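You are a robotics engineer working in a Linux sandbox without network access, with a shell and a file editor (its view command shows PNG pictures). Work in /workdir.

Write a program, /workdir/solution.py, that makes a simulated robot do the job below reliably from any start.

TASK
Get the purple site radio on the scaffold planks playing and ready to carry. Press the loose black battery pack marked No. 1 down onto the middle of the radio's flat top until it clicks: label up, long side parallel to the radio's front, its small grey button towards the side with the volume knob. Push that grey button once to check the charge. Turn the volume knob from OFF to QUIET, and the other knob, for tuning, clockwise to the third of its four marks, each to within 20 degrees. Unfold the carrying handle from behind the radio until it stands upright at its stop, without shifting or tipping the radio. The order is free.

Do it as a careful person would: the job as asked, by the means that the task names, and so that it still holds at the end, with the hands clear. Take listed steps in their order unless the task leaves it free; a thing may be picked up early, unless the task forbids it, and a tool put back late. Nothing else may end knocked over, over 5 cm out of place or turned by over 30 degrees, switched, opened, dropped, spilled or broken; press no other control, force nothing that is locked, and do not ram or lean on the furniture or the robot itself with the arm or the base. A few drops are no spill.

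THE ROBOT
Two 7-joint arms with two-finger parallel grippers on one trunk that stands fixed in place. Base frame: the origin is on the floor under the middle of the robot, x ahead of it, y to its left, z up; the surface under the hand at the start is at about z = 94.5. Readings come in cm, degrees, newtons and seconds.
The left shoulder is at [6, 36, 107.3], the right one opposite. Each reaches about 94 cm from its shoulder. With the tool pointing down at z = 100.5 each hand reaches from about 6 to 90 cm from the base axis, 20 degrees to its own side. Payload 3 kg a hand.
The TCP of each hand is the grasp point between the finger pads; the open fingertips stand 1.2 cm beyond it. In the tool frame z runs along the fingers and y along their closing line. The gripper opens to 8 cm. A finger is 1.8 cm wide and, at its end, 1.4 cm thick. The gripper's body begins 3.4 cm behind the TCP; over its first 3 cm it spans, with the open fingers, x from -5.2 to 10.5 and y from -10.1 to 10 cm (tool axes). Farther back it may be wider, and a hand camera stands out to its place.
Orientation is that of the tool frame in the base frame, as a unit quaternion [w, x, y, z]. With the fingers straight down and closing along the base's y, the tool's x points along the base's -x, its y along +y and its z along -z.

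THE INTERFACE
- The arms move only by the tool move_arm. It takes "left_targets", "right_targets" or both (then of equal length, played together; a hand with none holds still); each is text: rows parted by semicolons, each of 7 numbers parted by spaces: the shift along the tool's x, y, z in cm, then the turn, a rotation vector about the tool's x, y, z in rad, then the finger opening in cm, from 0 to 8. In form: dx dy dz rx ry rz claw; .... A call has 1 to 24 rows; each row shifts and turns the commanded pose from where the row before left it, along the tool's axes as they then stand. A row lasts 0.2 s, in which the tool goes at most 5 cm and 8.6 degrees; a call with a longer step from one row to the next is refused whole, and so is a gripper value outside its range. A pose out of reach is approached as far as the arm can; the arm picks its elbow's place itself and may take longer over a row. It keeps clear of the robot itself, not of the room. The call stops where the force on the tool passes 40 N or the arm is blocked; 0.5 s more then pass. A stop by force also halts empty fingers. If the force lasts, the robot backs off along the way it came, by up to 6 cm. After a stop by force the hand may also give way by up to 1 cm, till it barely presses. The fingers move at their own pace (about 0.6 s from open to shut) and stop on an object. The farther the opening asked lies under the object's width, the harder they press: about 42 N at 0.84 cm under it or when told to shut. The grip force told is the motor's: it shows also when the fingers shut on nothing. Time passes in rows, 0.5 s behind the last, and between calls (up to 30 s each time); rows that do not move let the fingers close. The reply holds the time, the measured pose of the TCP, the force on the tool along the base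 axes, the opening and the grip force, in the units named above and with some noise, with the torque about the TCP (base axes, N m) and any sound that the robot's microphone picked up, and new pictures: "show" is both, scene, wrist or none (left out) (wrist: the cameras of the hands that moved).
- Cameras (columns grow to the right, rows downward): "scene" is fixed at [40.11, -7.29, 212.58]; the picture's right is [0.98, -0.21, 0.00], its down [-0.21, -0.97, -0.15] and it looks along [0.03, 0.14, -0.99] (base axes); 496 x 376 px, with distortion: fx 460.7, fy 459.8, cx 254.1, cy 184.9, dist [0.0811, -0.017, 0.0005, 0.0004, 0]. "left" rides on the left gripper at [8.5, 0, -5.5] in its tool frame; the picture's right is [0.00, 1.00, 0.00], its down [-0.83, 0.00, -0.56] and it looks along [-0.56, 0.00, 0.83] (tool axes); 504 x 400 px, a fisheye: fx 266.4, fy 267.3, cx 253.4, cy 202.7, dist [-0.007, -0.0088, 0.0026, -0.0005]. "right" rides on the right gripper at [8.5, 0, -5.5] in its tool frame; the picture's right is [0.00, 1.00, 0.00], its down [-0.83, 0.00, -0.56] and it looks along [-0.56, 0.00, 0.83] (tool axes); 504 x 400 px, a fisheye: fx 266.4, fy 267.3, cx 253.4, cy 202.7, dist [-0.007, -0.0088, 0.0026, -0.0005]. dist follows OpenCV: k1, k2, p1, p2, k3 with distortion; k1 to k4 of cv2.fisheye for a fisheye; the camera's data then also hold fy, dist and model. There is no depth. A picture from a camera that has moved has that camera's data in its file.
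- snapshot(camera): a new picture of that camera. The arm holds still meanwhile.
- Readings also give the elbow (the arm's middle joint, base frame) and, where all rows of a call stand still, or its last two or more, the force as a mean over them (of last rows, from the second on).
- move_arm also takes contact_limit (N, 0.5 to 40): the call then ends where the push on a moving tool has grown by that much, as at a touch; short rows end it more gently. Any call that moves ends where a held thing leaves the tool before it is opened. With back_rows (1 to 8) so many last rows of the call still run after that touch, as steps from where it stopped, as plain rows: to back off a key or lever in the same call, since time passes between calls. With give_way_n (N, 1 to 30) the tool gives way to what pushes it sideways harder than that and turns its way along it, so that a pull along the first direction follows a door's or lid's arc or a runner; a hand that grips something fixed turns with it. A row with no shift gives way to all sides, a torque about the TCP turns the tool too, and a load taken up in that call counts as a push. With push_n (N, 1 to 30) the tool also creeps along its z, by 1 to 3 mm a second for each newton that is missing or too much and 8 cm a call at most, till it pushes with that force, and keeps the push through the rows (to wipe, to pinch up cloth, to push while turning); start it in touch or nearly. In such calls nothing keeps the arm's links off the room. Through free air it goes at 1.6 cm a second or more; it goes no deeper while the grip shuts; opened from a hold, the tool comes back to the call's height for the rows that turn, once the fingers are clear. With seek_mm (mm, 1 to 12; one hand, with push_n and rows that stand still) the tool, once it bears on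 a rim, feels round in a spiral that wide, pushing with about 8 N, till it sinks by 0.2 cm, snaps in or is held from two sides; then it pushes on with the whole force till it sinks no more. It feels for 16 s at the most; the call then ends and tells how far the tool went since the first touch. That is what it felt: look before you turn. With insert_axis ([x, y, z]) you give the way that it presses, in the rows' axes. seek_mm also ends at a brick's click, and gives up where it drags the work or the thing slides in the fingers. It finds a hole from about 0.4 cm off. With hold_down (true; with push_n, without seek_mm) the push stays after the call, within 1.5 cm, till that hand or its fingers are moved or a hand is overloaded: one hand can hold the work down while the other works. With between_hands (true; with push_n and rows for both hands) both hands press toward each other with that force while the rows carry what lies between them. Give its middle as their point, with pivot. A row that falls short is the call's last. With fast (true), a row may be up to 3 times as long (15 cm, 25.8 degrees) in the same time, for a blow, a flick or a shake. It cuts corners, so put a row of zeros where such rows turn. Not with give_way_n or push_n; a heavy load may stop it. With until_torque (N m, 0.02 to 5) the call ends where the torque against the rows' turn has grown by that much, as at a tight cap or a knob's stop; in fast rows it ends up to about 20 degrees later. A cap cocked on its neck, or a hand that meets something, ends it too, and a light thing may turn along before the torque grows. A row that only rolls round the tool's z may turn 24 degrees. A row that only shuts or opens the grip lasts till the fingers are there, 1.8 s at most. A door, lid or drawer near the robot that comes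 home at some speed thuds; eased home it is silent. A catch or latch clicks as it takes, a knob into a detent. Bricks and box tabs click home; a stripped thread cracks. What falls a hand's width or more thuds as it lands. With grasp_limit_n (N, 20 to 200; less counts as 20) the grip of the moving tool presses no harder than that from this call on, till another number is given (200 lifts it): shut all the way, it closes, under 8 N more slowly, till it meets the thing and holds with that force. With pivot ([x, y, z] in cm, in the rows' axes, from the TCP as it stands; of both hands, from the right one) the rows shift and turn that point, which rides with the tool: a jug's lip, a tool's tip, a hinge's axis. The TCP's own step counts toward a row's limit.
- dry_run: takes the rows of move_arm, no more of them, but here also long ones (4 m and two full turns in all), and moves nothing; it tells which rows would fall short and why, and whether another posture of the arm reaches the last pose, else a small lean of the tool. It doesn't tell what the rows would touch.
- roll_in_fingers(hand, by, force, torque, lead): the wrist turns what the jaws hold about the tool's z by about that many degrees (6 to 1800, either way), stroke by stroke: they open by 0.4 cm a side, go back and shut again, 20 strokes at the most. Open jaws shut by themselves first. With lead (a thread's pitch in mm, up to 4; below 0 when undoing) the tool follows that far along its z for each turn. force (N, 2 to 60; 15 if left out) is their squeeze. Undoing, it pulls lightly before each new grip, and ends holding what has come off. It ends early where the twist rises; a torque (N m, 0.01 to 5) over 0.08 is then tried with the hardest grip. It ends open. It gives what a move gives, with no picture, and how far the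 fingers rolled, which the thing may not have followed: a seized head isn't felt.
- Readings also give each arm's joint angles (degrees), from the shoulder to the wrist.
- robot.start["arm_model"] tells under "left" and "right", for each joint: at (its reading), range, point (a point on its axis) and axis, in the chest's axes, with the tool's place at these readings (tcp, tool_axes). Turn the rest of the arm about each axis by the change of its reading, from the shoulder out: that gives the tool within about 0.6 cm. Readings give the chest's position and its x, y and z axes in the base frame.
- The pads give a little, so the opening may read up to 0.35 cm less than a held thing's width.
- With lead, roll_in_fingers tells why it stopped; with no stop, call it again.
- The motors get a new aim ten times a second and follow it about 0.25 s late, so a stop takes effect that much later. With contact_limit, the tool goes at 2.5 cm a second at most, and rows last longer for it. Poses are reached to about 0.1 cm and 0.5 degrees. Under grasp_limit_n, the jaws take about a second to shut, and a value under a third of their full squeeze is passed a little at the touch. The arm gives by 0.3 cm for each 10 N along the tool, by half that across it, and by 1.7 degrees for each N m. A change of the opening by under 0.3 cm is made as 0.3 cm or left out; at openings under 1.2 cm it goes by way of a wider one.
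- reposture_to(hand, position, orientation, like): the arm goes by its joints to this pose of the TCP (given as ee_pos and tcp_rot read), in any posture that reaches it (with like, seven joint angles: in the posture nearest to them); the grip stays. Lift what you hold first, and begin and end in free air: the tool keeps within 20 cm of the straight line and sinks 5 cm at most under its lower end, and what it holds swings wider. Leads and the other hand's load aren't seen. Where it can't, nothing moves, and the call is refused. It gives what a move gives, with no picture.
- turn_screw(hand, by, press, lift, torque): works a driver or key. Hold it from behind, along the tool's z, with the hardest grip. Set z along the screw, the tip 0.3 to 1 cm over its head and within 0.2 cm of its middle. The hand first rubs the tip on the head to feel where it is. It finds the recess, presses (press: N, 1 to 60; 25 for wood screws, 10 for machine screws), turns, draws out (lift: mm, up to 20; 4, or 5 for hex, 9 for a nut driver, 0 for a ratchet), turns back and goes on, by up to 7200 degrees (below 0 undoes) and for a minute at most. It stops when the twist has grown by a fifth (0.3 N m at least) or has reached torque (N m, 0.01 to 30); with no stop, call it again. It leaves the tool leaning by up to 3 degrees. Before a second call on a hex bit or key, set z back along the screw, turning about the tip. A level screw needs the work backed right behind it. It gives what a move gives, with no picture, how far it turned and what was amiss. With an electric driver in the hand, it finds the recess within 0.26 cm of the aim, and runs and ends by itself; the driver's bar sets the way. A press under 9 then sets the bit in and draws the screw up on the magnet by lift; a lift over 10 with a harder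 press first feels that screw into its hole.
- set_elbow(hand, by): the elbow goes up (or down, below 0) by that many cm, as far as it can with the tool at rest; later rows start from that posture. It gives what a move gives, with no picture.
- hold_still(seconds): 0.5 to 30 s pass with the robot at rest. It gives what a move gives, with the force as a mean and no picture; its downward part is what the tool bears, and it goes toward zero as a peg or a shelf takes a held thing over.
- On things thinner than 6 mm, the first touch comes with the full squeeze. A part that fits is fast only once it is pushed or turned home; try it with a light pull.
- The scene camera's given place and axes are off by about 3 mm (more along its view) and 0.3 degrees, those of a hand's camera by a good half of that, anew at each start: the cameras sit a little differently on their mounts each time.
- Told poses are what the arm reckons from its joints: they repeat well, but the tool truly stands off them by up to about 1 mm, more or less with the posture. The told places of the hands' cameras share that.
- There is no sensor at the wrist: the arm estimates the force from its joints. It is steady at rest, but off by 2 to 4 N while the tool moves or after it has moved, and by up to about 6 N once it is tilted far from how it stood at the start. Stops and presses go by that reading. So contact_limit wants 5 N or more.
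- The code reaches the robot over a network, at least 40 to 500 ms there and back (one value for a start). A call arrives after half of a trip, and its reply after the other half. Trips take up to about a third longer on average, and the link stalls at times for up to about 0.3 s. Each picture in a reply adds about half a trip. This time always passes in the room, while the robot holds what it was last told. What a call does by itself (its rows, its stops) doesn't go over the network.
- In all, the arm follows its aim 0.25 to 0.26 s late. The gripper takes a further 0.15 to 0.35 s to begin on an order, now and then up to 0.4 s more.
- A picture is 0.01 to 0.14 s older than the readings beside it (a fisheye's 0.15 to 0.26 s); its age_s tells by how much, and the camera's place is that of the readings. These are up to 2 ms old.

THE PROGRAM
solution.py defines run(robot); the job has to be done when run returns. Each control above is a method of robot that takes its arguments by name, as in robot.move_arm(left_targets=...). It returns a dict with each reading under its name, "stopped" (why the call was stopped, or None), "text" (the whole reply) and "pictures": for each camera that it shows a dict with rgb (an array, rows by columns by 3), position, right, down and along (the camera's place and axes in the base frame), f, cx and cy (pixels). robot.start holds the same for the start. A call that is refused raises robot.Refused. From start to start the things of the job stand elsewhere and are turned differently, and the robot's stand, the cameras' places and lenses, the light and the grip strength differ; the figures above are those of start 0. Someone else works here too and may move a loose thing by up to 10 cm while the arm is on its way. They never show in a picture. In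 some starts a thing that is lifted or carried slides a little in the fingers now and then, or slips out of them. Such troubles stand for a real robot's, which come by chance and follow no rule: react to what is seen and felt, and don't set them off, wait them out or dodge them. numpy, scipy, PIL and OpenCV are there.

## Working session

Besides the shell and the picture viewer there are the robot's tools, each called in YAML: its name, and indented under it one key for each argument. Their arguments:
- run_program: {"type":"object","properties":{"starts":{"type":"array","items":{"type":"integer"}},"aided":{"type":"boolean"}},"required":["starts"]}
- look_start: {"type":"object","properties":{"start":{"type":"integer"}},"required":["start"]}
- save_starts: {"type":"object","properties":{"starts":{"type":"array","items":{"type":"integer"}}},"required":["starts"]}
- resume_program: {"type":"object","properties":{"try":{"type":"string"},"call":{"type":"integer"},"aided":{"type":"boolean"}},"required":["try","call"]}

Start 0 reads:
time_s: 0.0
left_ee_pos: [27.21, 19.62, 150.68]
left_tcp_rot: [0.001, 0.0, 1.0, 0.0]
left_force: [0.0, 0.0, 0.0]
left_torque: [0.0, 0.0, 0.0]
left_grip_width: 7.99
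left_finger_force: 0.1
left_joint angles: [24.5, -23.8, 6.6, 71.5, 3.5, 132.1, 32.9]
left_elbow: [0.81, 37.29, 139.52]
right_ee_pos: [38.6, -13.93, 143.91]
right_tcp_rot: [0.0, 0.0, 1.0, 0.0]
right_force: [0.0, 0.0, 0.0]
right_torque: [0.0, 0.0, 0.0]
right_grip_width: 7.99
right_finger_force: 0.0
right_joint angles: [22.9, -14.8, 8.2, 77.9, 2.4, 116.8, 31.8]
right_elbow: [5.41, -34.99, 139.89]
chest position: [-0.02, -0.0, 107.31]
chest axes: [[1.0, 0.0, 0.0], [0.0, 1.0, 0.0], [0.0, 0.0, 1.0]]
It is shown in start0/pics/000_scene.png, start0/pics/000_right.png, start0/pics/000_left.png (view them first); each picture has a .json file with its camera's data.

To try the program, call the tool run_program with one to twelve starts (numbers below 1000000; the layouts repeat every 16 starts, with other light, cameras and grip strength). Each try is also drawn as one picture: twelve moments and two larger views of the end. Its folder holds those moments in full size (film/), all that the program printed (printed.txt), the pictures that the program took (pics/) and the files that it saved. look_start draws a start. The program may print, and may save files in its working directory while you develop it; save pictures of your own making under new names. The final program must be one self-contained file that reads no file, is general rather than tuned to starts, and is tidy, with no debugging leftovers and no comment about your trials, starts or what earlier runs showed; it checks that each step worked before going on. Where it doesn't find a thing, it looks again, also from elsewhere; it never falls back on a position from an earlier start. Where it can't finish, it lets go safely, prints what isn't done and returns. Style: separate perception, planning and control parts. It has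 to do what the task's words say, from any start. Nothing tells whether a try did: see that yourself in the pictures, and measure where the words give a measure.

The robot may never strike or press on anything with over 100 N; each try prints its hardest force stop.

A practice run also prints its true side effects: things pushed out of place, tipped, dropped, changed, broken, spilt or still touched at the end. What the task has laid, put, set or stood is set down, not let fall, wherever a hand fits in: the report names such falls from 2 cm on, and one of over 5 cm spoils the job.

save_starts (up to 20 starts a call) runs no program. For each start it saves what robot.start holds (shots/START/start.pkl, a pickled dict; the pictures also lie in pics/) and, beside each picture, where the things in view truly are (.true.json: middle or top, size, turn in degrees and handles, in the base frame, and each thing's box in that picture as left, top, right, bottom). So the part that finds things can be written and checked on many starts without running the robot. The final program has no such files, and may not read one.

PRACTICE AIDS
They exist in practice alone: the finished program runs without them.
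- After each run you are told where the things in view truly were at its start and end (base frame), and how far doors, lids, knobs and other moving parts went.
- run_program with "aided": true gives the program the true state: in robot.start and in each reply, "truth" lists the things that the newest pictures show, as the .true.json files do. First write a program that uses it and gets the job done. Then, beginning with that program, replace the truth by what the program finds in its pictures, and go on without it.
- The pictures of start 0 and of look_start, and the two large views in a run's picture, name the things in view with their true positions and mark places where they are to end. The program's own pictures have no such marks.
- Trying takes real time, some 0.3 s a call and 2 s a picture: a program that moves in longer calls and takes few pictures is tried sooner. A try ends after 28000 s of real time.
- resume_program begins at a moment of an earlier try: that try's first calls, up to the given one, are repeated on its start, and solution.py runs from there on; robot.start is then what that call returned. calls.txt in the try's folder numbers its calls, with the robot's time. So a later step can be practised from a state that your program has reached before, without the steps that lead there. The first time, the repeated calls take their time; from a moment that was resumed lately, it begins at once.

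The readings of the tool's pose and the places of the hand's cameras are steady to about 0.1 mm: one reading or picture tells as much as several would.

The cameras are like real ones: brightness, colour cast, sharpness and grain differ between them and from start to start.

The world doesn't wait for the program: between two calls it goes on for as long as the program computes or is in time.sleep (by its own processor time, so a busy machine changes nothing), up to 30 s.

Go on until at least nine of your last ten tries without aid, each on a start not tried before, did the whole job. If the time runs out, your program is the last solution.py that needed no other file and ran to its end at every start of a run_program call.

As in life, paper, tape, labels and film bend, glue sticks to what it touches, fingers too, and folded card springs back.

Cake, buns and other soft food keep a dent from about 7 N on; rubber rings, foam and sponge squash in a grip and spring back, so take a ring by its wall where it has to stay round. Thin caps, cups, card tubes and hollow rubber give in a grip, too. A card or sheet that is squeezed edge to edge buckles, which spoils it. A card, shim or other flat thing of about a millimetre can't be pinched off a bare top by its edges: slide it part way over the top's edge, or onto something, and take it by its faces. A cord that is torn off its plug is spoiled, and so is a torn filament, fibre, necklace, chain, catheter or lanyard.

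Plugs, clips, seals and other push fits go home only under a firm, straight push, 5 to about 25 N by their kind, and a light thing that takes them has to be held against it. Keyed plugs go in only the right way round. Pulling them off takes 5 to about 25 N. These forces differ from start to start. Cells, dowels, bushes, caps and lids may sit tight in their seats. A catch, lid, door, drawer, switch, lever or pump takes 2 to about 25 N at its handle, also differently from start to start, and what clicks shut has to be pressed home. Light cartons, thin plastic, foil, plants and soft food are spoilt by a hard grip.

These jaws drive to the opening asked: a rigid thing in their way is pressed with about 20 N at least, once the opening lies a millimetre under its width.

```bash
cd /workdir; ls -laR . | head -50; cat start0/pics/*.json; nproc; python3 -c "import cv2, scipy, numpy; print(cv2.__version__, scipy.__version__, numpy.__version__)"
```

```text
.:
total 16
drwxr-xr-x  4 agent agent 4096 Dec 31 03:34 .
drwxr-xr-x 22 root  root  4096 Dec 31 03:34 ..
drwxr-xr-x  2 agent agent 4096 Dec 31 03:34 pics
drwxr-xr-x  3 agent agent 4096 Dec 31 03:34 start0

./pics:
total 8
drwxr-xr-x 2 agent agent 4096 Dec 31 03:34 .
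drwxr-xr-x 4 agent agent 4096 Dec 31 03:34 ..

./start0:
total 12
drwxr-xr-x 3 agent agent 4096 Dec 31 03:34 .
drwxr-xr-x 4 agent agent 4096 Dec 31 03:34 ..
drwxr-xr-x 2 agent agent 4096 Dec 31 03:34 pics

./start0/pics:
total 856
drwxr-xr-x 2 agent agent   4096 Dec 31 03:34 .
drwxr-xr-x 3 agent agent   4096 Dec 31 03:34 ..
-rw-r--r-- 1 agent agent    268 Jan  1  1970 000_left.json
-rw-r--r-- 1 agent agent 296706 Jan  1  1970 000_left.png
-rw-r--r-- 1 agent agent    268 Jan  1  1970 000_right.json
-rw-r--r-- 1 agent agent 306806 Jan  1  1970 000_right.png
-rw-r--r-- 1 agent agent    271 Jan  1  1970 000_scene.json
-rw-r--r-- 1 agent agent 247281 Jan  1  1970 000_scene.png
{"position": [18.67, 19.61, 156.12], "right": [-0.0005, 1.0, -0.0002], "down": [0.8263, 0.0005, 0.5633], "along": [0.5633, 0.0, -0.8263], "f": 266.4, "cx": 253.4, "cy": 202.7, "fy": 267.3, "dist": [-0.007, -0.0088, 0.0026, -0.0005], "model": "fisheye", "age_s": 0.219}{"position": [30.07, -13.94, 149.29], "right": [-0.0019, 1.0, -0.0], "down": [0.8267, 0.0015, 0.5626], "along": [0.5626, 0.0011, -0.8267], "f": 266.4, "cx": 253.4, "cy": 202.7, "fy": 267.3, "dist": [-0.007, -0.0088, 0.0026, -0.0005], "model": "fisheye", "age_s": 0.21}{"position": [40.11, -7.29, 212.58], "right": [0.9775, -0.2108, 0.0], "down": [-0.2085, -0.967, -0.1462], "along": [0.0308, 0.143, -0.9892], "f": 460.7, "cx": 254.1, "cy": 184.9, "fy": 459.8, "dist": [0.0811, -0.017, 0.0005, 0.0004, 0], "model": "radial", "age_s": 0.087}2
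4.12.0 1.16.1 2.3.5
```

View /workdir/start0/pics/000_scene.png

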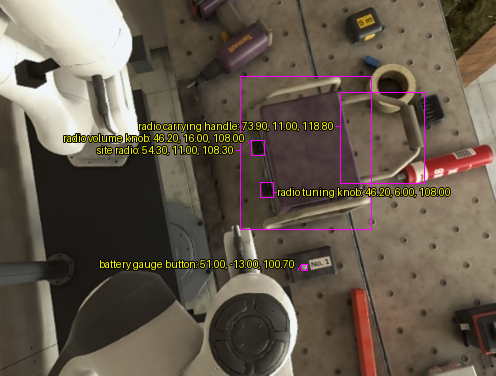

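View /workdir/start0/pics/000_right.png

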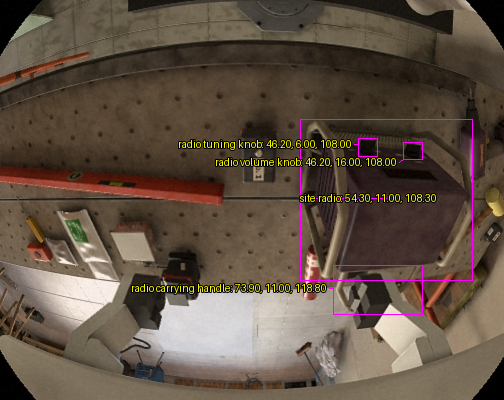

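View /workdir/start0/pics/000_left.png

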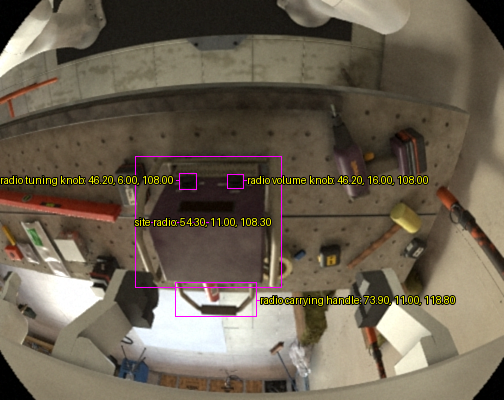

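save_starts:
  starts: [0,1,2,3,4,5,6,7,8,9,10,11,12,13,14,15]

```text
shots/0: start.pkl, pics/000_scene.true.json, pics/000_right.true.json, pics/000_left.true.json
shots/1: start.pkl, pics/000_scene.true.json, pics/000_right.true.json, pics/000_left.true.json
shots/2: start.pkl, pics/000_scene.true.json, pics/000_right.true.json, pics/000_left.true.json
shots/3: start.pkl, pics/000_scene.true.json, pics/000_right.true.json, pics/000_left.true.json
shots/4: start.pkl, pics/000_scene.true.json, pics/000_right.true.json, pics/000_left.true.json
shots/5: start.pkl, pics/000_scene.true.json, pics/000_right.true.json, pics/000_left.true.json
shots/6: start.pkl, pics/000_scene.true.json, pics/000_right.true.json, pics/000_left.true.json
shots/7: start.pkl, pics/000_scene.true.json, pics/000_right.true.json, pics/000_left.true.json
shots/8: start.pkl, pics/000_scene.true.json, pics/000_right.true.json, pics/000_left.true.json
shots/9: start.pkl, pics/000_scene.true.json, pics/000_right.true.json, pics/000_left.true.json
shots/10: start.pkl, pics/000_scene.true.json, pics/000_right.true.json, pics/000_left.true.json
shots/11: start.pkl, pics/000_scene.true.json, pics/000_right.true.json, pics/000_left.true.json
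shots/12: start.pkl, pics/000_scene.true.json, pics/000_right.true.json, pics/000_left.true.json
shots/13: start.pkl, pics/000_scene.true.json, pics/000_right.true.json, pics/000_left.true.json
shots/14: start.pkl, pics/000_scene.true.json, pics/000_right.true.json, pics/000_left.true.json
shots/15: start.pkl, pics/000_scene.true.json, pics/000_right.true.json, pics/000_left.true.json
```

```bash
cd /workdir; ls shots/0 shots/0/pics; cat shots/0/pics/000_scene.true.json; echo; cat shots/0/pics/000_left.true.json; echo; python3 -c "
import pickle
d=pickle.load(open('shots/0/start.pkl','rb'))
for k,v in d.items():
    if k=='pictures':
        for c,p in v.items(): print(c,{a:(b if a!='rgb' else b.shape) for a,b in p.items()})
    else: print(k,repr(v))
"
```

```text
shots/0:
pics
start.pkl

shots/0/pics:
000_left.json
000_left.png
000_left.true.json
000_right.json
000_right.png
000_right.true.json
000_scene.json
000_scene.png
000_scene.true.json
{"time_s": 0.0, "things": [{"name": "site radio", "centre": [54.3, 11.0, 108.3], "size": [27.2, 22.3, 28.0], "yaw": -90.0, "tilt": 0, "foot_top_z": [94.3, 122.3], "box": [240, 76, 371, 229]}, {"name": "battery gauge button", "centre": [51.0, -13.0, 100.7], "moves": "slides", "axis": [0.0, 0.0, -1.0], "now": -0.0, "shut_open": [0.0, 0.3], "box": [301, 264, 307, 270]}, {"name": "radio volume knob", "centre": [46.2, 16.0, 108.0], "handles": [[45.4, 16.0, 108.0]], "moves": "turns", "axis": [1.0, 0.0, 0.0], "pivot": [47.2, 16.0, 108.0], "now": 0.0, "shut_open": [0.0, 180.0], "box": [251, 140, 264, 155]}, {"name": "radio tuning knob", "centre": [46.2, 6.0, 108.0], "handles": [[45.4, 6.0, 108.0]], "moves": "turns", "axis": [1.0, 0.0, 0.0], "pivot": [47.2, 6.0, 108.0], "now": 0.0, "shut_open": [0.0, 210.0], "box": [260, 182, 273, 197]},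 {"name": "radio carrying handle", "centre": [73.9, 11.0, 118.8], "handles": [[77.2, 11.0, 118.8]], "moves": "turns", "axis": [0.0, -1.0, 0.0], "pivot": [61.7, 11.0, 118.8], "now": -0.0, "shut_open": [0.0, 90.0], "box": [340, 92, 424, 183]}]}
{"time_s": 0.0, "things": [{"name": "site radio", "centre": [54.3, 11.0, 108.3], "size": [27.2, 22.3, 28.0], "yaw": -90.0, "tilt": 0, "foot_top_z": [94.3, 122.3], "box": [135, 156, 281, 287]}, {"name": "battery gauge button", "centre": [51.0, -13.0, 100.7], "moves": "slides", "axis": [0.0, 0.0, -1.0], "now": -0.0, "shut_open": [0.0, 0.3]}, {"name": "radio volume knob", "centre": [46.2, 16.0, 108.0], "handles": [[45.4, 16.0, 108.0]], "moves": "turns", "axis": [1.0, 0.0, 0.0], "pivot": [47.2, 16.0, 108.0], "now": 0.0, "shut_open": [0.0, 180.0], "box": [227, 174, 243, 188]}, {"name": "radio tuning knob", "centre": [46.2, 6.0, 108.0], "handles": [[45.4, 6.0, 108.0]], "moves": "turns", "axis": [1.0, 0.0, 0.0], "pivot": [47.2, 6.0, 108.0], "now": 0.0, "shut_open": [0.0, 210.0], "box": [179, 173, 196, 189]}, {"name": "radio carrying handle", "centre": [73.9, 11.0, 118.8], "handles": [[77.2, 11.0, 118.8]], "moves": "turns", "axis": [0.0, -1.0, 0.0], "pivot": [61.7, 11.0, 118.8], "now": -0.0, "shut_open": [0.0, 90.0], "box": [175, 282, 256, 316]}]}
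stopped None
text 'time_s: 0.0\nleft_ee_pos: [27.21, 19.62, 150.68]\nleft_tcp_rot: [0.001, 0.0, 1.0, 0.0]\nleft_force: [0.0, 0.0, 0.0]\nleft_torque: [0.0, 0.0, 0.0]\nleft_grip_width: 7.99\nleft_finger_force: 0.1\nleft_joint angles: [24.5, -23.8, 6.6, 71.5, 3.5, 132.1, 32.9]\nleft_elbow: [0.81, 37.29, 139.52]\nright_ee_pos: [38.6, -13.93, 143.91]\nright_tcp_rot: [0.0, 0.0, 1.0, 0.0]\nright_force: [0.0, 0.0, 0.0]\nright_torque: [0.0, 0.0, 0.0]\nright_grip_width: 7.99\nright_finger_force: 0.0\nright_joint angles: [22.9, -14.8, 8.2, 77.9, 2.4, 116.8, 31.8]\nright_elbow: [5.41, -34.99, 139.89]\nchest position: [-0.02, -0.0, 107.31]\nchest axes: [[1.0, 0.0, 0.0], [0.0, 1.0, 0.0], [0.0, 0.0, 1.0]]'
time_s 0.0
left_ee_pos [27.21, 19.62, 150.68]
left_tcp_rot [0.001, 0.0, 1.0, 0.0]
left_force [0.0, 0.0, 0.0]
left_torque [0.0, 0.0, 0.0]
left_grip_width 7.99
left_finger_force 0.1
left_joint angles [24.5, -23.8, 6.6, 71.5, 3.5, 132.1, 32.9]
left_elbow [0.81, 37.29, 139.52]
right_ee_pos [38.6, -13.93, 143.91]
right_tcp_rot [0.0, 0.0, 1.0, 0.0]
right_force [0.0, 0.0, 0.0]
right_torque [0.0, 0.0, 0.0]
right_grip_width 7.99
right_finger_force 0.0
right_joint angles [22.9, -14.8, 8.2, 77.9, 2.4, 116.8, 31.8]
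right_elbow [5.41, -34.99, 139.89]
chest position [-0.02, -0.0, 107.31]
chest axes [[1.0, 0.0, 0.0], [0.0, 1.0, 0.0], [0.0, 0.0, 1.0]]
scene {'position': array([ 40.11,  -7.29, 212.58]), 'right': array([ 0.9775, -0.2108,  0.    ]), 'down': array([-0.2085, -0.967 , -0.1462]), 'along': array([ 0.0308,  0.143 , -0.9892]), 'f': 460.7, 'cx': 254.1, 'cy': 184.9, 'fy': 459.8, 'dist': array([ 0.0811, -0.017 ,  0.0005,  0.0004,  0.    ]), 'model': 'radial', 'age_s': 0.087, 'rgb': (376, 496, 3)}
right {'position': array([ 30.07, -13.94, 149.29]), 'right': array([-0.0019,  1.    , -0.    ]), 'down': array([0.8267, 0.0015, 0.5626]), 'along': array([ 0.5626,  0.0011, -0.8267]), 'f': 266.4, 'cx': 253.4, 'cy': 202.7, 'fy': 267.3, 'dist': array([-0.007 , -0.0088,  0.0026, -0.0005]), 'model': 'fisheye', 'age_s': 0.21, 'rgb': (400, 504, 3)}
left {'position': array([ 18.67,  19.61, 156.12]), 'right': array([-5.e-04,  1.e+00, -2.e-04]), 'down': array([8.263e-01, 5.000e-04, 5.633e-01]), 'along': array([ 0.5633,  0.    , -0.8263]), 'f': 266.4, 'cx': 253.4, 'cy': 202.7, 'fy': 267.3, 'dist': array([-0.007 , -0.0088,  0.0026, -0.0005]), 'model': 'fisheye', 'age_s': 0.219, 'rgb': (400, 504, 3)}
arm_model {'left': {'at': [24.5, -23.79, 6.59, 71.46, 3.54, 132.09, 32.87], 'range': [[-164.0, 164.0], [-99.0, 99.0], [-164.0, 164.0], [6.0, 174.0], [-164.0, 164.0], [-33.0, 179.0], [-209.0, 119.0]], 'point': [[6.0, 36.0, 0.0], [6.0, 36.0, 0.0], [-5.6, 41.29, 28.92], [0.83, 37.31, 32.22], [19.82, 24.4, 64.09], [19.82, 24.4, 64.09], [27.21, 19.62, 53.39]], 'axis': [[0.0, 0.0, -1.0], [0.4147, 0.9099, 0.0], [0.367, -0.1673, -0.915], [0.5076, 0.8604, 0.0463], [-0.6224, 0.4033, -0.6708], [0.5434, 0.8394, 0.0005], [-0.0009, 0.0, 1.0]], 'slides': [False, False, False, False, False, False, False], 'tcp': [27.22, 19.62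, 43.39], 'tool_axes': [[-1.0, 0.0008, -0.0009], [0.0008, 1.0, 0.0], [0.0009, 0.0, -1.0]]}, 'right': {'at': [22.88, -14.85, 8.2, 77.9, 2.36, 116.78, 31.84], 'range': [[-164.0, 164.0], [-99.0, 99.0], [-164.0, 164.0], [6.0, 174.0], [-164.0, 164.0], [-33.0, 179.0], [-209.0, 119.0]], 'point': [[6.0, -36.0, 0.0], [6.0, -36.0, 0.0], [-1.46, -39.15, 30.54], [5.35, -35.0, 32.64], [31.13, -18.57, 57.3], [31.13, -18.57, 57.3], [38.61, -13.93, 46.6]], 'axis': [[0.0, 0.0, 1.0], [-0.3888, 0.9213, 0.0], [-0.2361, -0.0996, 0.9666], [-0.5118, 0.8583, -0.0365], [0.7582, 0.4713, 0.4507], [-0.528, 0.8493, 0.0002], [0.0, 0.0002, -1.0]], 'slides': [False, False, False, False, False, False, False], 'tcp': [38.61, -13.92, 36.6], 'tool_axes': [[-1.0, -0.0005, 0.0], [-0.0005, 1.0, 0.0002], [0.0, 0.0002, -1.0]]}}
```

```bash
cd /workdir; python3 -c "
import pickle,json,numpy as np,cv2
for s in range(16):
    d=pickle.load(open(f'shots/{s}/start.pkl','rb'))
    T={}
    for c in ['scene','left','right']:
        for t in json.load(open(f'shots/{s}/pics/000_{c}.true.json'))['things']: T[t['name']]=t
    print('==',s,d['left_ee_pos'],d['right_ee_pos'],d['chest position'],d['pictures']['scene']['position'], d['pictures']['scene']['rgb'].shape, d['pictures']['left']['rgb'].shape, d['pictures']['left']['f'])
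    for n,t in T.items():
        print('   ',{k:v for k,v in t.items() if k not in('box','moves')})
ims=[cv2.imread(f'shots/{s}/pics/000_scene.png') for s in range(16)]
ims=[cv2.resize(i,(496,376)) for i in ims]
for k in range(4):
    a=ims[4*k:4*k+4]
    cv2.imwrite(f'/tmp/m{k}.png',cv2.resize(np.vstack([np.hstack(a[:2]),np.hstack(a[2:])]),None,fx=1.6,fy=1.6,interpolation=cv2.INTER_CUBIC))
"
```

```text
== 0 [27.21, 19.62, 150.68] [38.6, -13.93, 143.91] [-0.02, -0.0, 107.31] [ 40.11  -7.29 212.58] (376, 496, 3) (400, 504, 3) 266.4
    {'name': 'site radio', 'centre': [54.3, 11.0, 108.3], 'size': [27.2, 22.3, 28.0], 'yaw': -90.0, 'tilt': 0, 'foot_top_z': [94.3, 122.3]}
    {'name': 'battery gauge button', 'centre': [51.0, -13.0, 100.7], 'axis': [0.0, 0.0, -1.0], 'now': -0.0, 'shut_open': [0.0, 0.3]}
    {'name': 'radio volume knob', 'centre': [46.2, 16.0, 108.0], 'handles': [[45.4, 16.0, 108.0]], 'axis': [1.0, 0.0, 0.0], 'pivot': [47.2, 16.0, 108.0], 'now': 0.0, 'shut_open': [0.0, 180.0]}
    {'name': 'radio tuning knob', 'centre': [46.2, 6.0, 108.0], 'handles': [[45.4, 6.0, 108.0]], 'axis': [1.0, 0.0, 0.0], 'pivot': [47.2, 6.0, 108.0], 'now': 0.0, 'shut_open': [0.0, 210.0]}
    {'name': 'radio carrying handle', 'centre': [73.9, 11.0, 118.8], 'handles': [[77.2, 11.0, 118.8]], 'axis': [0.0, -1.0, 0.0], 'pivot': [61.7, 11.0, 118.8], 'now': -0.0, 'shut_open': [0.0, 90.0]}
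== 1 [41.64, 24.95, 143.89] [33.47, -2.59, 143.89] [0.01, 0.0, 107.29] [ 49.54  -9.83 211.19] (376, 496, 3) (400, 504, 3) 266.4
    {'name': 'site radio', 'centre': [52.5, 16.0, 108.3], 'size': [27.2, 22.3, 28.0], 'yaw': -90.0, 'tilt': 0, 'foot_top_z': [94.3, 122.3]}
    {'name': 'battery gauge button', 'centre': [46.0, -8.0, 100.7], 'axis': [0.0, 0.0, -1.0], 'now': -0.0, 'shut_open': [0.0, 0.3]}
    {'name': 'radio volume knob', 'centre': [44.4, 21.0, 108.0], 'handles': [[43.6, 21.0, 108.0]], 'axis': [1.0, 0.0, 0.0], 'pivot': [45.4, 21.0, 108.0], 'now': 0.0, 'shut_open': [0.0, 180.0]}
    {'name': 'radio tuning knob', 'centre': [44.4, 11.0, 108.0], 'handles': [[43.6, 11.0, 108.0]], 'axis': [1.0, 0.0, 0.0], 'pivot': [45.4, 11.0, 108.0], 'now': 0.0, 'shut_open': [0.0, 210.0]}
    {'name': 'radio carrying handle', 'centre': [72.1, 16.0, 118.8], 'handles': [[75.4, 16.0, 118.8]], 'axis': [0.0, -1.0, 0.0], 'pivot': [59.9, 16.0, 118.8], 'now': -0.0, 'shut_open': [0.0, 90.0]}
== 2 [40.53, 26.7, 143.93] [32.46, -8.54, 143.92] [-0.01, -0.0, 107.3] [4.2340e+01 5.0000e-02 2.1313e+02] (376, 496, 3) (400, 504, 3) 266.4
    {'name': 'site radio', 'centre': [52.5, 16.0, 108.3], 'size': [27.2, 22.3, 28.0], 'yaw': -90.0, 'tilt': 0, 'foot_top_z': [94.3, 122.3]}
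    {'name': 'battery gauge button', 'centre': [46.0, -8.0, 100.7], 'axis': [0.0, 0.0, -1.0], 'now': -0.0, 'shut_open': [0.0, 0.3]}
    {'name': 'radio volume knob', 'centre': [44.4, 21.0, 108.0], 'handles': [[43.6, 21.0, 108.0]], 'axis': [1.0, 0.0, 0.0], 'pivot': [45.4, 21.0, 108.0], 'now': 0.0, 'shut_open': [0.0, 180.0]}
    {'name': 'radio tuning knob', 'centre': [44.4, 11.0, 108.0], 'handles': [[43.6, 11.0, 108.0]], 'axis': [1.0, 0.0, 0.0], 'pivot': [45.4, 11.0, 108.0], 'now': 0.0, 'shut_open': [0.0, 210.0]}
    {'name': 'radio carrying handle', 'centre': [72.1, 16.0, 118.8], 'handles': [[75.4, 16.0, 118.8]], 'axis': [0.0, -1.0, 0.0], 'pivot': [59.9, 16.0, 118.8], 'now': -0.0, 'shut_open': [0.0, 90.0]}
== 3 [26.81, 20.18, 148.49] [32.82, -7.01, 143.89] [0.0, -0.0, 107.31] [ 28.76   5.27 212.59] (376, 496, 3) (400, 504, 3) 266.4
    {'name': 'site radio', 'centre': [55.4, 18.9, 108.3], 'size': [27.2, 22.3, 28.0], 'yaw': -87.0, 'tilt': 0, 'foot_top_z': [94.3, 122.3]}
    {'name': 'radio volume knob', 'centre': [47.0, 23.4, 108.0], 'handles': [[46.2, 23.4, 108.0]], 'axis': [1.0, 0.06, 0.0], 'pivot': [48.0, 23.5, 108.0], 'now': 0.0, 'shut_open': [0.0, 180.0]}
    {'name': 'radio tuning knob', 'centre': [47.6, 13.4, 108.0], 'handles': [[46.8, 13.4, 108.0]], 'axis': [1.0, 0.06, 0.0], 'pivot': [48.6, 13.5, 108.0], 'now': 0.0, 'shut_open': [0.0, 210.0]}
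    {'name': 'radio carrying handle', 'centre': [75.0, 20.1, 118.8], 'handles': [[78.3, 20.3, 118.8]], 'axis': [0.06, -1.0, 0.0], 'pivot': [62.8, 19.4, 118.8], 'now': -0.0, 'shut_open': [0.0, 90.0]}
== 4 [32.07, 9.9, 143.85] [37.86, -15.88, 143.9] [-0.0, 0.01, 107.3] [ 38.33  -4.   212.97] (376, 496, 3) (400, 504, 3) 266.4
    {'name': 'site radio', 'centre': [56.6, 1.0, 108.3], 'size': [27.2, 22.3, 28.0], 'yaw': -90.0, 'tilt': 0, 'foot_top_z': [94.3, 122.3]}
    {'name': 'radio volume knob', 'centre': [48.5, 6.0, 108.0], 'handles': [[47.7, 6.0, 108.0]], 'axis': [1.0, 0.0, 0.0], 'pivot': [49.5, 6.0, 108.0], 'now': 0.0, 'shut_open': [0.0, 180.0]}
    {'name': 'radio tuning knob', 'centre': [48.5, -4.0, 108.0], 'handles': [[47.7, -4.0, 108.0]], 'axis': [1.0, 0.0, 0.0], 'pivot': [49.5, -4.0, 108.0], 'now': 0.0, 'shut_open': [0.0, 210.0]}
    {'name': 'radio carrying handle', 'centre': [76.2, 1.0, 118.8], 'handles': [[79.5, 1.0, 118.8]], 'axis': [0.0, -1.0, 0.0], 'pivot': [64.0, 1.0, 118.8], 'now': -0.0, 'shut_open': [0.0, 90.0]}
== 5 [36.59, 18.62, 143.96] [32.51, -8.49, 143.89] [0.01, -0.02, 107.29] [ 41.37  -4.52 212.26] (376, 496, 3) (400, 504, 3) 266.4
    {'name': 'site radio', 'centre': [56.6, 11.3, 108.3], 'size': [27.2, 22.3, 28.0], 'yaw': -90.0, 'tilt': 0, 'foot_top_z': [94.3, 122.3]}
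    {'name': 'battery gauge button', 'centre': [46.0, -8.0, 100.7], 'axis': [0.0, 0.0, -1.0], 'now': -0.0, 'shut_open': [0.0, 0.3]}
    {'name': 'radio volume knob', 'centre': [48.5, 16.3, 108.0], 'handles': [[47.7, 16.3, 108.0]], 'axis': [1.0, 0.0, 0.0], 'pivot': [49.5, 16.3, 108.0], 'now': 0.0, 'shut_open': [0.0, 180.0]}
    {'name': 'radio tuning knob', 'centre': [48.5, 6.3, 108.0], 'handles': [[47.7, 6.3, 108.0]], 'axis': [1.0, 0.0, 0.0], 'pivot': [49.5, 6.3, 108.0], 'now': 0.0, 'shut_open': [0.0, 210.0]}
    {'name': 'radio carrying handle', 'centre': [76.2, 11.3, 118.8], 'handles': [[79.5, 11.3, 118.8]], 'axis': [0.0, -1.0, 0.0], 'pivot': [64.0, 11.3, 118.8], 'now': -0.0, 'shut_open': [0.0, 90.0]}
== 6 [36.41, 19.13, 143.92] [32.7, -7.53, 143.93] [0.02, 0.01, 107.3] [ 50.85  -7.76 211.57] (376, 496, 3) (400, 504, 3) 266.4
    {'name': 'site radio', 'centre': [51.2, 7.6, 108.3], 'size': [27.2, 22.3, 28.0], 'yaw': -94.0, 'tilt': 0, 'foot_top_z': [94.3, 122.3]}
    {'name': 'battery gauge button', 'centre': [51.0, -13.0, 100.7], 'axis': [0.0, 0.0, -1.0], 'now': -0.0, 'shut_open': [0.0, 0.3]}
    {'name': 'radio volume knob', 'centre': [43.4, 13.1, 108.0], 'handles': [[42.7, 13.2, 108.0]], 'axis': [1.0, -0.07, 0.0], 'pivot': [44.4, 13.1, 108.0], 'now': 0.0, 'shut_open': [0.0, 180.0]}
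    {'name': 'radio tuning knob', 'centre': [42.8, 3.1, 108.0], 'handles': [[42.0, 3.2, 108.0]], 'axis': [1.0, -0.07, 0.0], 'pivot': [43.8, 3.1, 108.0], 'now': 0.0, 'shut_open': [0.0, 210.0]}
    {'name': 'radio carrying handle', 'centre': [70.7, 6.3, 118.8], 'handles': [[74.1, 6.1, 118.8]], 'axis': [-0.07, -1.0, 0.0], 'pivot': [58.6, 7.1, 118.8], 'now': -0.0, 'shut_open': [0.0, 90.0]}
== 7 [41.39, 25.37, 143.91] [32.41, -8.74, 143.88] [0.0, 0.01, 107.32] [ 49.06 -25.81 206.33] (376, 496, 3) (400, 504, 3) 266.4
    {'name': 'site radio', 'centre': [56.6, 13.4, 108.3], 'size': [27.2, 22.3, 28.0], 'yaw': -90.0, 'tilt': 0, 'foot_top_z': [94.3, 122.3]}
    {'name': 'battery gauge button', 'centre': [46.0, -8.0, 100.7], 'axis': [0.0, 0.0, -1.0], 'now': -0.0, 'shut_open': [0.0, 0.3]}
    {'name': 'radio volume knob', 'centre': [48.5, 18.4, 108.0], 'handles': [[47.7, 18.4, 108.0]], 'axis': [1.0, 0.0, 0.0], 'pivot': [49.5, 18.4, 108.0], 'now': 0.0, 'shut_open': [0.0, 180.0]}
    {'name': 'radio tuning knob', 'centre': [48.5, 8.4, 108.0], 'handles': [[47.7, 8.4, 108.0]], 'axis': [1.0, 0.0, 0.0], 'pivot': [49.5, 8.4, 108.0], 'now': 0.0, 'shut_open': [0.0, 210.0]}
    {'name': 'radio carrying handle', 'centre': [76.2, 13.4, 118.8], 'handles': [[79.5, 13.4, 118.8]], 'axis': [0.0, -1.0, 0.0], 'pivot': [64.0, 13.4, 118.8], 'now': -0.0, 'shut_open': [0.0, 90.0]}
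== 8 [32.91, 6.75, 147.36] [28.35, -17.99, 150.06] [-0.02, -0.01, 107.28] [ 19.5   -1.76 211.4 ] (376, 496, 3) (400, 504, 3) 266.4
    {'name': 'site radio', 'centre': [46.9, -3.8, 108.3], 'size': [27.2, 22.3, 28.0], 'yaw': -88.0, 'tilt': 0, 'foot_top_z': [94.3, 122.3]}
    {'name': 'radio volume knob', 'centre': [38.6, 0.9, 108.0], 'handles': [[37.8, 0.9, 108.0]], 'axis': [1.0, 0.04, 0.0], 'pivot': [39.6, 1.0, 108.0], 'now': 0.0, 'shut_open': [0.0, 180.0]}
    {'name': 'radio tuning knob', 'centre': [39.0, -9.0, 108.0], 'handles': [[38.2, -9.1, 108.0]], 'axis': [1.0, 0.04, 0.0], 'pivot': [40.0, -9.0, 108.0], 'now': 0.0, 'shut_open': [0.0, 210.0]}
    {'name': 'radio carrying handle', 'centre': [66.5, -3.1, 118.8], 'handles': [[69.8, -2.9, 118.8]], 'axis': [0.04, -1.0, 0.0], 'pivot': [54.3, -3.5, 118.8], 'now': -0.0, 'shut_open': [0.0, 90.0]}
== 9 [37.39, 17.03, 143.93] [32.56, -8.29, 143.89] [0.01, -0.0, 107.31] [ 48.95 -10.91 211.7 ] (376, 496, 3) (400, 504, 3) 266.4
    {'name': 'site radio', 'centre': [52.7, 11.0, 108.3], 'size': [27.2, 22.3, 28.0], 'yaw': -90.0, 'tilt': 0, 'foot_top_z': [94.3, 122.3]}
    {'name': 'battery gauge button', 'centre': [51.0, -13.0, 100.7], 'axis': [0.0, 0.0, -1.0], 'now': -0.0, 'shut_open': [0.0, 0.3]}
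    {'name': 'radio volume knob', 'centre': [44.6, 16.0, 108.0], 'handles': [[43.8, 16.0, 108.0]], 'axis': [1.0, 0.0, 0.0], 'pivot': [45.6, 16.0, 108.0], 'now': 0.0, 'shut_open': [0.0, 180.0]}
    {'name': 'radio tuning knob', 'centre': [44.6, 6.0, 108.0], 'handles': [[43.8, 6.0, 108.0]], 'axis': [1.0, 0.0, 0.0], 'pivot': [45.6, 6.0, 108.0], 'now': 0.0, 'shut_open': [0.0, 210.0]}
    {'name': 'radio carrying handle', 'centre': [72.3, 11.0, 118.8], 'handles': [[75.6, 11.0, 118.8]], 'axis': [0.0, -1.0, 0.0], 'pivot': [60.1, 11.0, 118.8], 'now': -0.0, 'shut_open': [0.0, 90.0]}
== 10 [41.28, 31.58, 143.93] [33.47, -3.17, 143.81] [-0.01, -0.01, 107.27] [ 48.77 -10.35 209.87] (376, 496, 3) (400, 504, 3) 266.4
    {'name': 'site radio', 'centre': [51.6, 17.1, 108.3], 'size': [27.2, 22.3, 28.0], 'yaw': -92.0, 'tilt': 0, 'foot_top_z': [94.3, 122.3]}
    {'name': 'battery gauge button', 'centre': [46.0, -3.0, 100.7], 'axis': [0.0, 0.0, -1.0], 'now': -0.0, 'shut_open': [0.0, 0.3]}
    {'name': 'radio volume knob', 'centre': [43.6, 22.4, 108.0], 'handles': [[42.8, 22.4, 108.0]], 'axis': [1.0, -0.03, 0.0], 'pivot': [44.6, 22.3, 108.0], 'now': 0.0, 'shut_open': [0.0, 180.0]}
    {'name': 'radio tuning knob', 'centre': [43.3, 12.4, 108.0], 'handles': [[42.6, 12.4, 108.0]], 'axis': [1.0, -0.03, 0.0], 'pivot': [44.4, 12.3, 108.0], 'now': 0.0, 'shut_open': [0.0, 210.0]}
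    {'name': 'radio carrying handle', 'centre': [71.2, 16.6, 118.8], 'handles': [[74.5, 16.5, 118.8]], 'axis': [-0.03, -1.0, 0.0], 'pivot': [59.0, 16.9, 118.8], 'now': -0.0, 'shut_open': [0.0, 90.0]}
== 11 [29.16, 16.69, 148.18] [32.23, -9.23, 143.91] [-0.01, 0.02, 107.3] [ 39.95 -16.83 211.72] (376, 496, 3) (400, 504, 3) 266.4
    {'name': 'site radio', 'centre': [56.6, 12.5, 108.3], 'size': [27.2, 22.3, 28.0], 'yaw': -90.0, 'tilt': 0, 'foot_top_z': [94.3, 122.3]}
    {'name': 'battery gauge button', 'centre': [46.0, -18.0, 100.7], 'axis': [0.0, 0.0, -1.0], 'now': -0.0, 'shut_open': [0.0, 0.3]}
    {'name': 'radio volume knob', 'centre': [48.5, 17.5, 108.0], 'handles': [[47.7, 17.5, 108.0]], 'axis': [1.0, 0.0, 0.0], 'pivot': [49.5, 17.5, 108.0], 'now': 0.0, 'shut_open': [0.0, 180.0]}
    {'name': 'radio tuning knob', 'centre': [48.5, 7.5, 108.0], 'handles': [[47.7, 7.5, 108.0]], 'axis': [1.0, 0.0, 0.0], 'pivot': [49.5, 7.5, 108.0], 'now': 0.0, 'shut_open': [0.0, 210.0]}
    {'name': 'radio carrying handle', 'centre': [76.2, 12.5, 118.8], 'handles': [[79.5, 12.5, 118.8]], 'axis': [0.0, -1.0, 0.0], 'pivot': [64.0, 12.5, 118.8], 'now': -0.0, 'shut_open': [0.0, 90.0]}
== 12 [29.65, 15.77, 147.12] [32.93, -6.77, 143.82] [0.01, 0.0, 107.3] [ 52.17   3.59 212.77] (376, 496, 3) (400, 504, 3) 266.4
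    {'name': 'site radio', 'centre': [53.0, 11.0, 108.3], 'size': [27.2, 22.3, 28.0], 'yaw': -90.0, 'tilt': 0, 'foot_top_z': [94.3, 122.3]}
    {'name': 'battery gauge button', 'centre': [46.0, -13.0, 100.7], 'axis': [0.0, 0.0, -1.0], 'now': -0.0, 'shut_open': [0.0, 0.3]}
    {'name': 'radio volume knob', 'centre': [44.9, 16.0, 108.0], 'handles': [[44.1, 16.0, 108.0]], 'axis': [1.0, 0.0, 0.0], 'pivot': [45.9, 16.0, 108.0], 'now': 0.0, 'shut_open': [0.0, 180.0]}
    {'name': 'radio tuning knob', 'centre': [44.9, 6.0, 108.0], 'handles': [[44.1, 6.0, 108.0]], 'axis': [1.0, 0.0, 0.0], 'pivot': [45.9, 6.0, 108.0], 'now': 0.0, 'shut_open': [0.0, 210.0]}
    {'name': 'radio carrying handle', 'centre': [72.6, 11.0, 118.8], 'handles': [[75.9, 11.0, 118.8]], 'axis': [0.0, -1.0, 0.0], 'pivot': [60.4, 11.0, 118.8], 'now': -0.0, 'shut_open': [0.0, 90.0]}
== 13 [27.43, 19.42, 149.78] [33.34, -4.14, 143.91] [0.01, 0.01, 107.3] [ 30.39  -1.97 209.67] (376, 496, 3) (400, 504, 3) 266.4
    {'name': 'site radio', 'centre': [61.6, 15.5, 108.3], 'size': [27.2, 22.3, 28.0], 'yaw': -90.0, 'tilt': 0, 'foot_top_z': [94.3, 122.3]}
    {'name': 'radio volume knob', 'centre': [53.5, 20.5, 108.0], 'handles': [[52.7, 20.5, 108.0]], 'axis': [1.0, 0.0, 0.0], 'pivot': [54.5, 20.5, 108.0], 'now': 0.0, 'shut_open': [0.0, 180.0]}
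    {'name': 'radio tuning knob', 'centre': [53.5, 10.5, 108.0], 'handles': [[52.7, 10.5, 108.0]], 'axis': [1.0, 0.0, 0.0], 'pivot': [54.5, 10.5, 108.0], 'now': 0.0, 'shut_open': [0.0, 210.0]}
    {'name': 'radio carrying handle', 'centre': [81.2, 15.5, 118.8], 'handles': [[84.5, 15.5, 118.8]], 'axis': [0.0, -1.0, 0.0], 'pivot': [69.0, 15.5, 118.8], 'now': -0.0, 'shut_open': [0.0, 90.0]}
== 14 [41.72, 24.84, 143.87] [31.99, -10.23, 143.86] [-0.02, -0.0, 107.29] [ 52.16  10.72 212.74] (376, 496, 3) (400, 504, 3) 266.4
    {'name': 'site radio', 'centre': [56.6, 9.0, 108.3], 'size': [27.2, 22.3, 28.0], 'yaw': -90.0, 'tilt': 0, 'foot_top_z': [94.3, 122.3]}
    {'name': 'battery gauge button', 'centre': [46.0, -18.0, 100.7], 'axis': [0.0, 0.0, -1.0], 'now': -0.0, 'shut_open': [0.0, 0.3]}
    {'name': 'radio volume knob', 'centre': [48.5, 14.0, 108.0], 'handles': [[47.7, 14.0, 108.0]], 'axis': [1.0, 0.0, 0.0], 'pivot': [49.5, 14.0, 108.0], 'now': 0.0, 'shut_open': [0.0, 180.0]}
    {'name': 'radio tuning knob', 'centre': [48.5, 4.0, 108.0], 'handles': [[47.7, 4.0, 108.0]], 'axis': [1.0, 0.0, 0.0], 'pivot': [49.5, 4.0, 108.0], 'now': 0.0, 'shut_open': [0.0, 210.0]}
    {'name': 'radio carrying handle', 'centre': [76.2, 9.0, 118.8], 'handles': [[79.5, 9.0, 118.8]], 'axis': [0.0, -1.0, 0.0], 'pivot': [64.0, 9.0, 118.8], 'now': -0.0, 'shut_open': [0.0, 90.0]}
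== 15 [28.92, 17.13, 149.96] [37.99, -15.72, 143.86] [0.02, -0.01, 107.3] [ 34.3   16.75 211.52] (376, 496, 3) (400, 504, 3) 266.4
    {'name': 'site radio', 'centre': [56.6, 9.0, 108.3], 'size': [27.2, 22.3, 28.0], 'yaw': -90.0, 'tilt': 0, 'foot_top_z': [94.3, 122.3]}
    {'name': 'battery gauge button', 'centre': [46.0, -18.0, 100.7], 'axis': [0.0, 0.0, -1.0], 'now': -0.0, 'shut_open': [0.0, 0.3]}
    {'name': 'radio volume knob', 'centre': [48.5, 14.0, 108.0], 'handles': [[47.7, 14.0, 108.0]], 'axis': [1.0, 0.0, 0.0], 'pivot': [49.5, 14.0, 108.0], 'now': 0.0, 'shut_open': [0.0, 180.0]}
    {'name': 'radio tuning knob', 'centre': [48.5, 4.0, 108.0], 'handles': [[47.7, 4.0, 108.0]], 'axis': [1.0, 0.0, 0.0], 'pivot': [49.5, 4.0, 108.0], 'now': 0.0, 'shut_open': [0.0, 210.0]}
    {'name': 'radio carrying handle', 'centre': [76.2, 9.0, 118.8], 'handles': [[79.5, 9.0, 118.8]], 'axis': [0.0, -1.0, 0.0], 'pivot': [64.0, 9.0, 118.8], 'now': -0.0, 'shut_open': [0.0, 90.0]}
```

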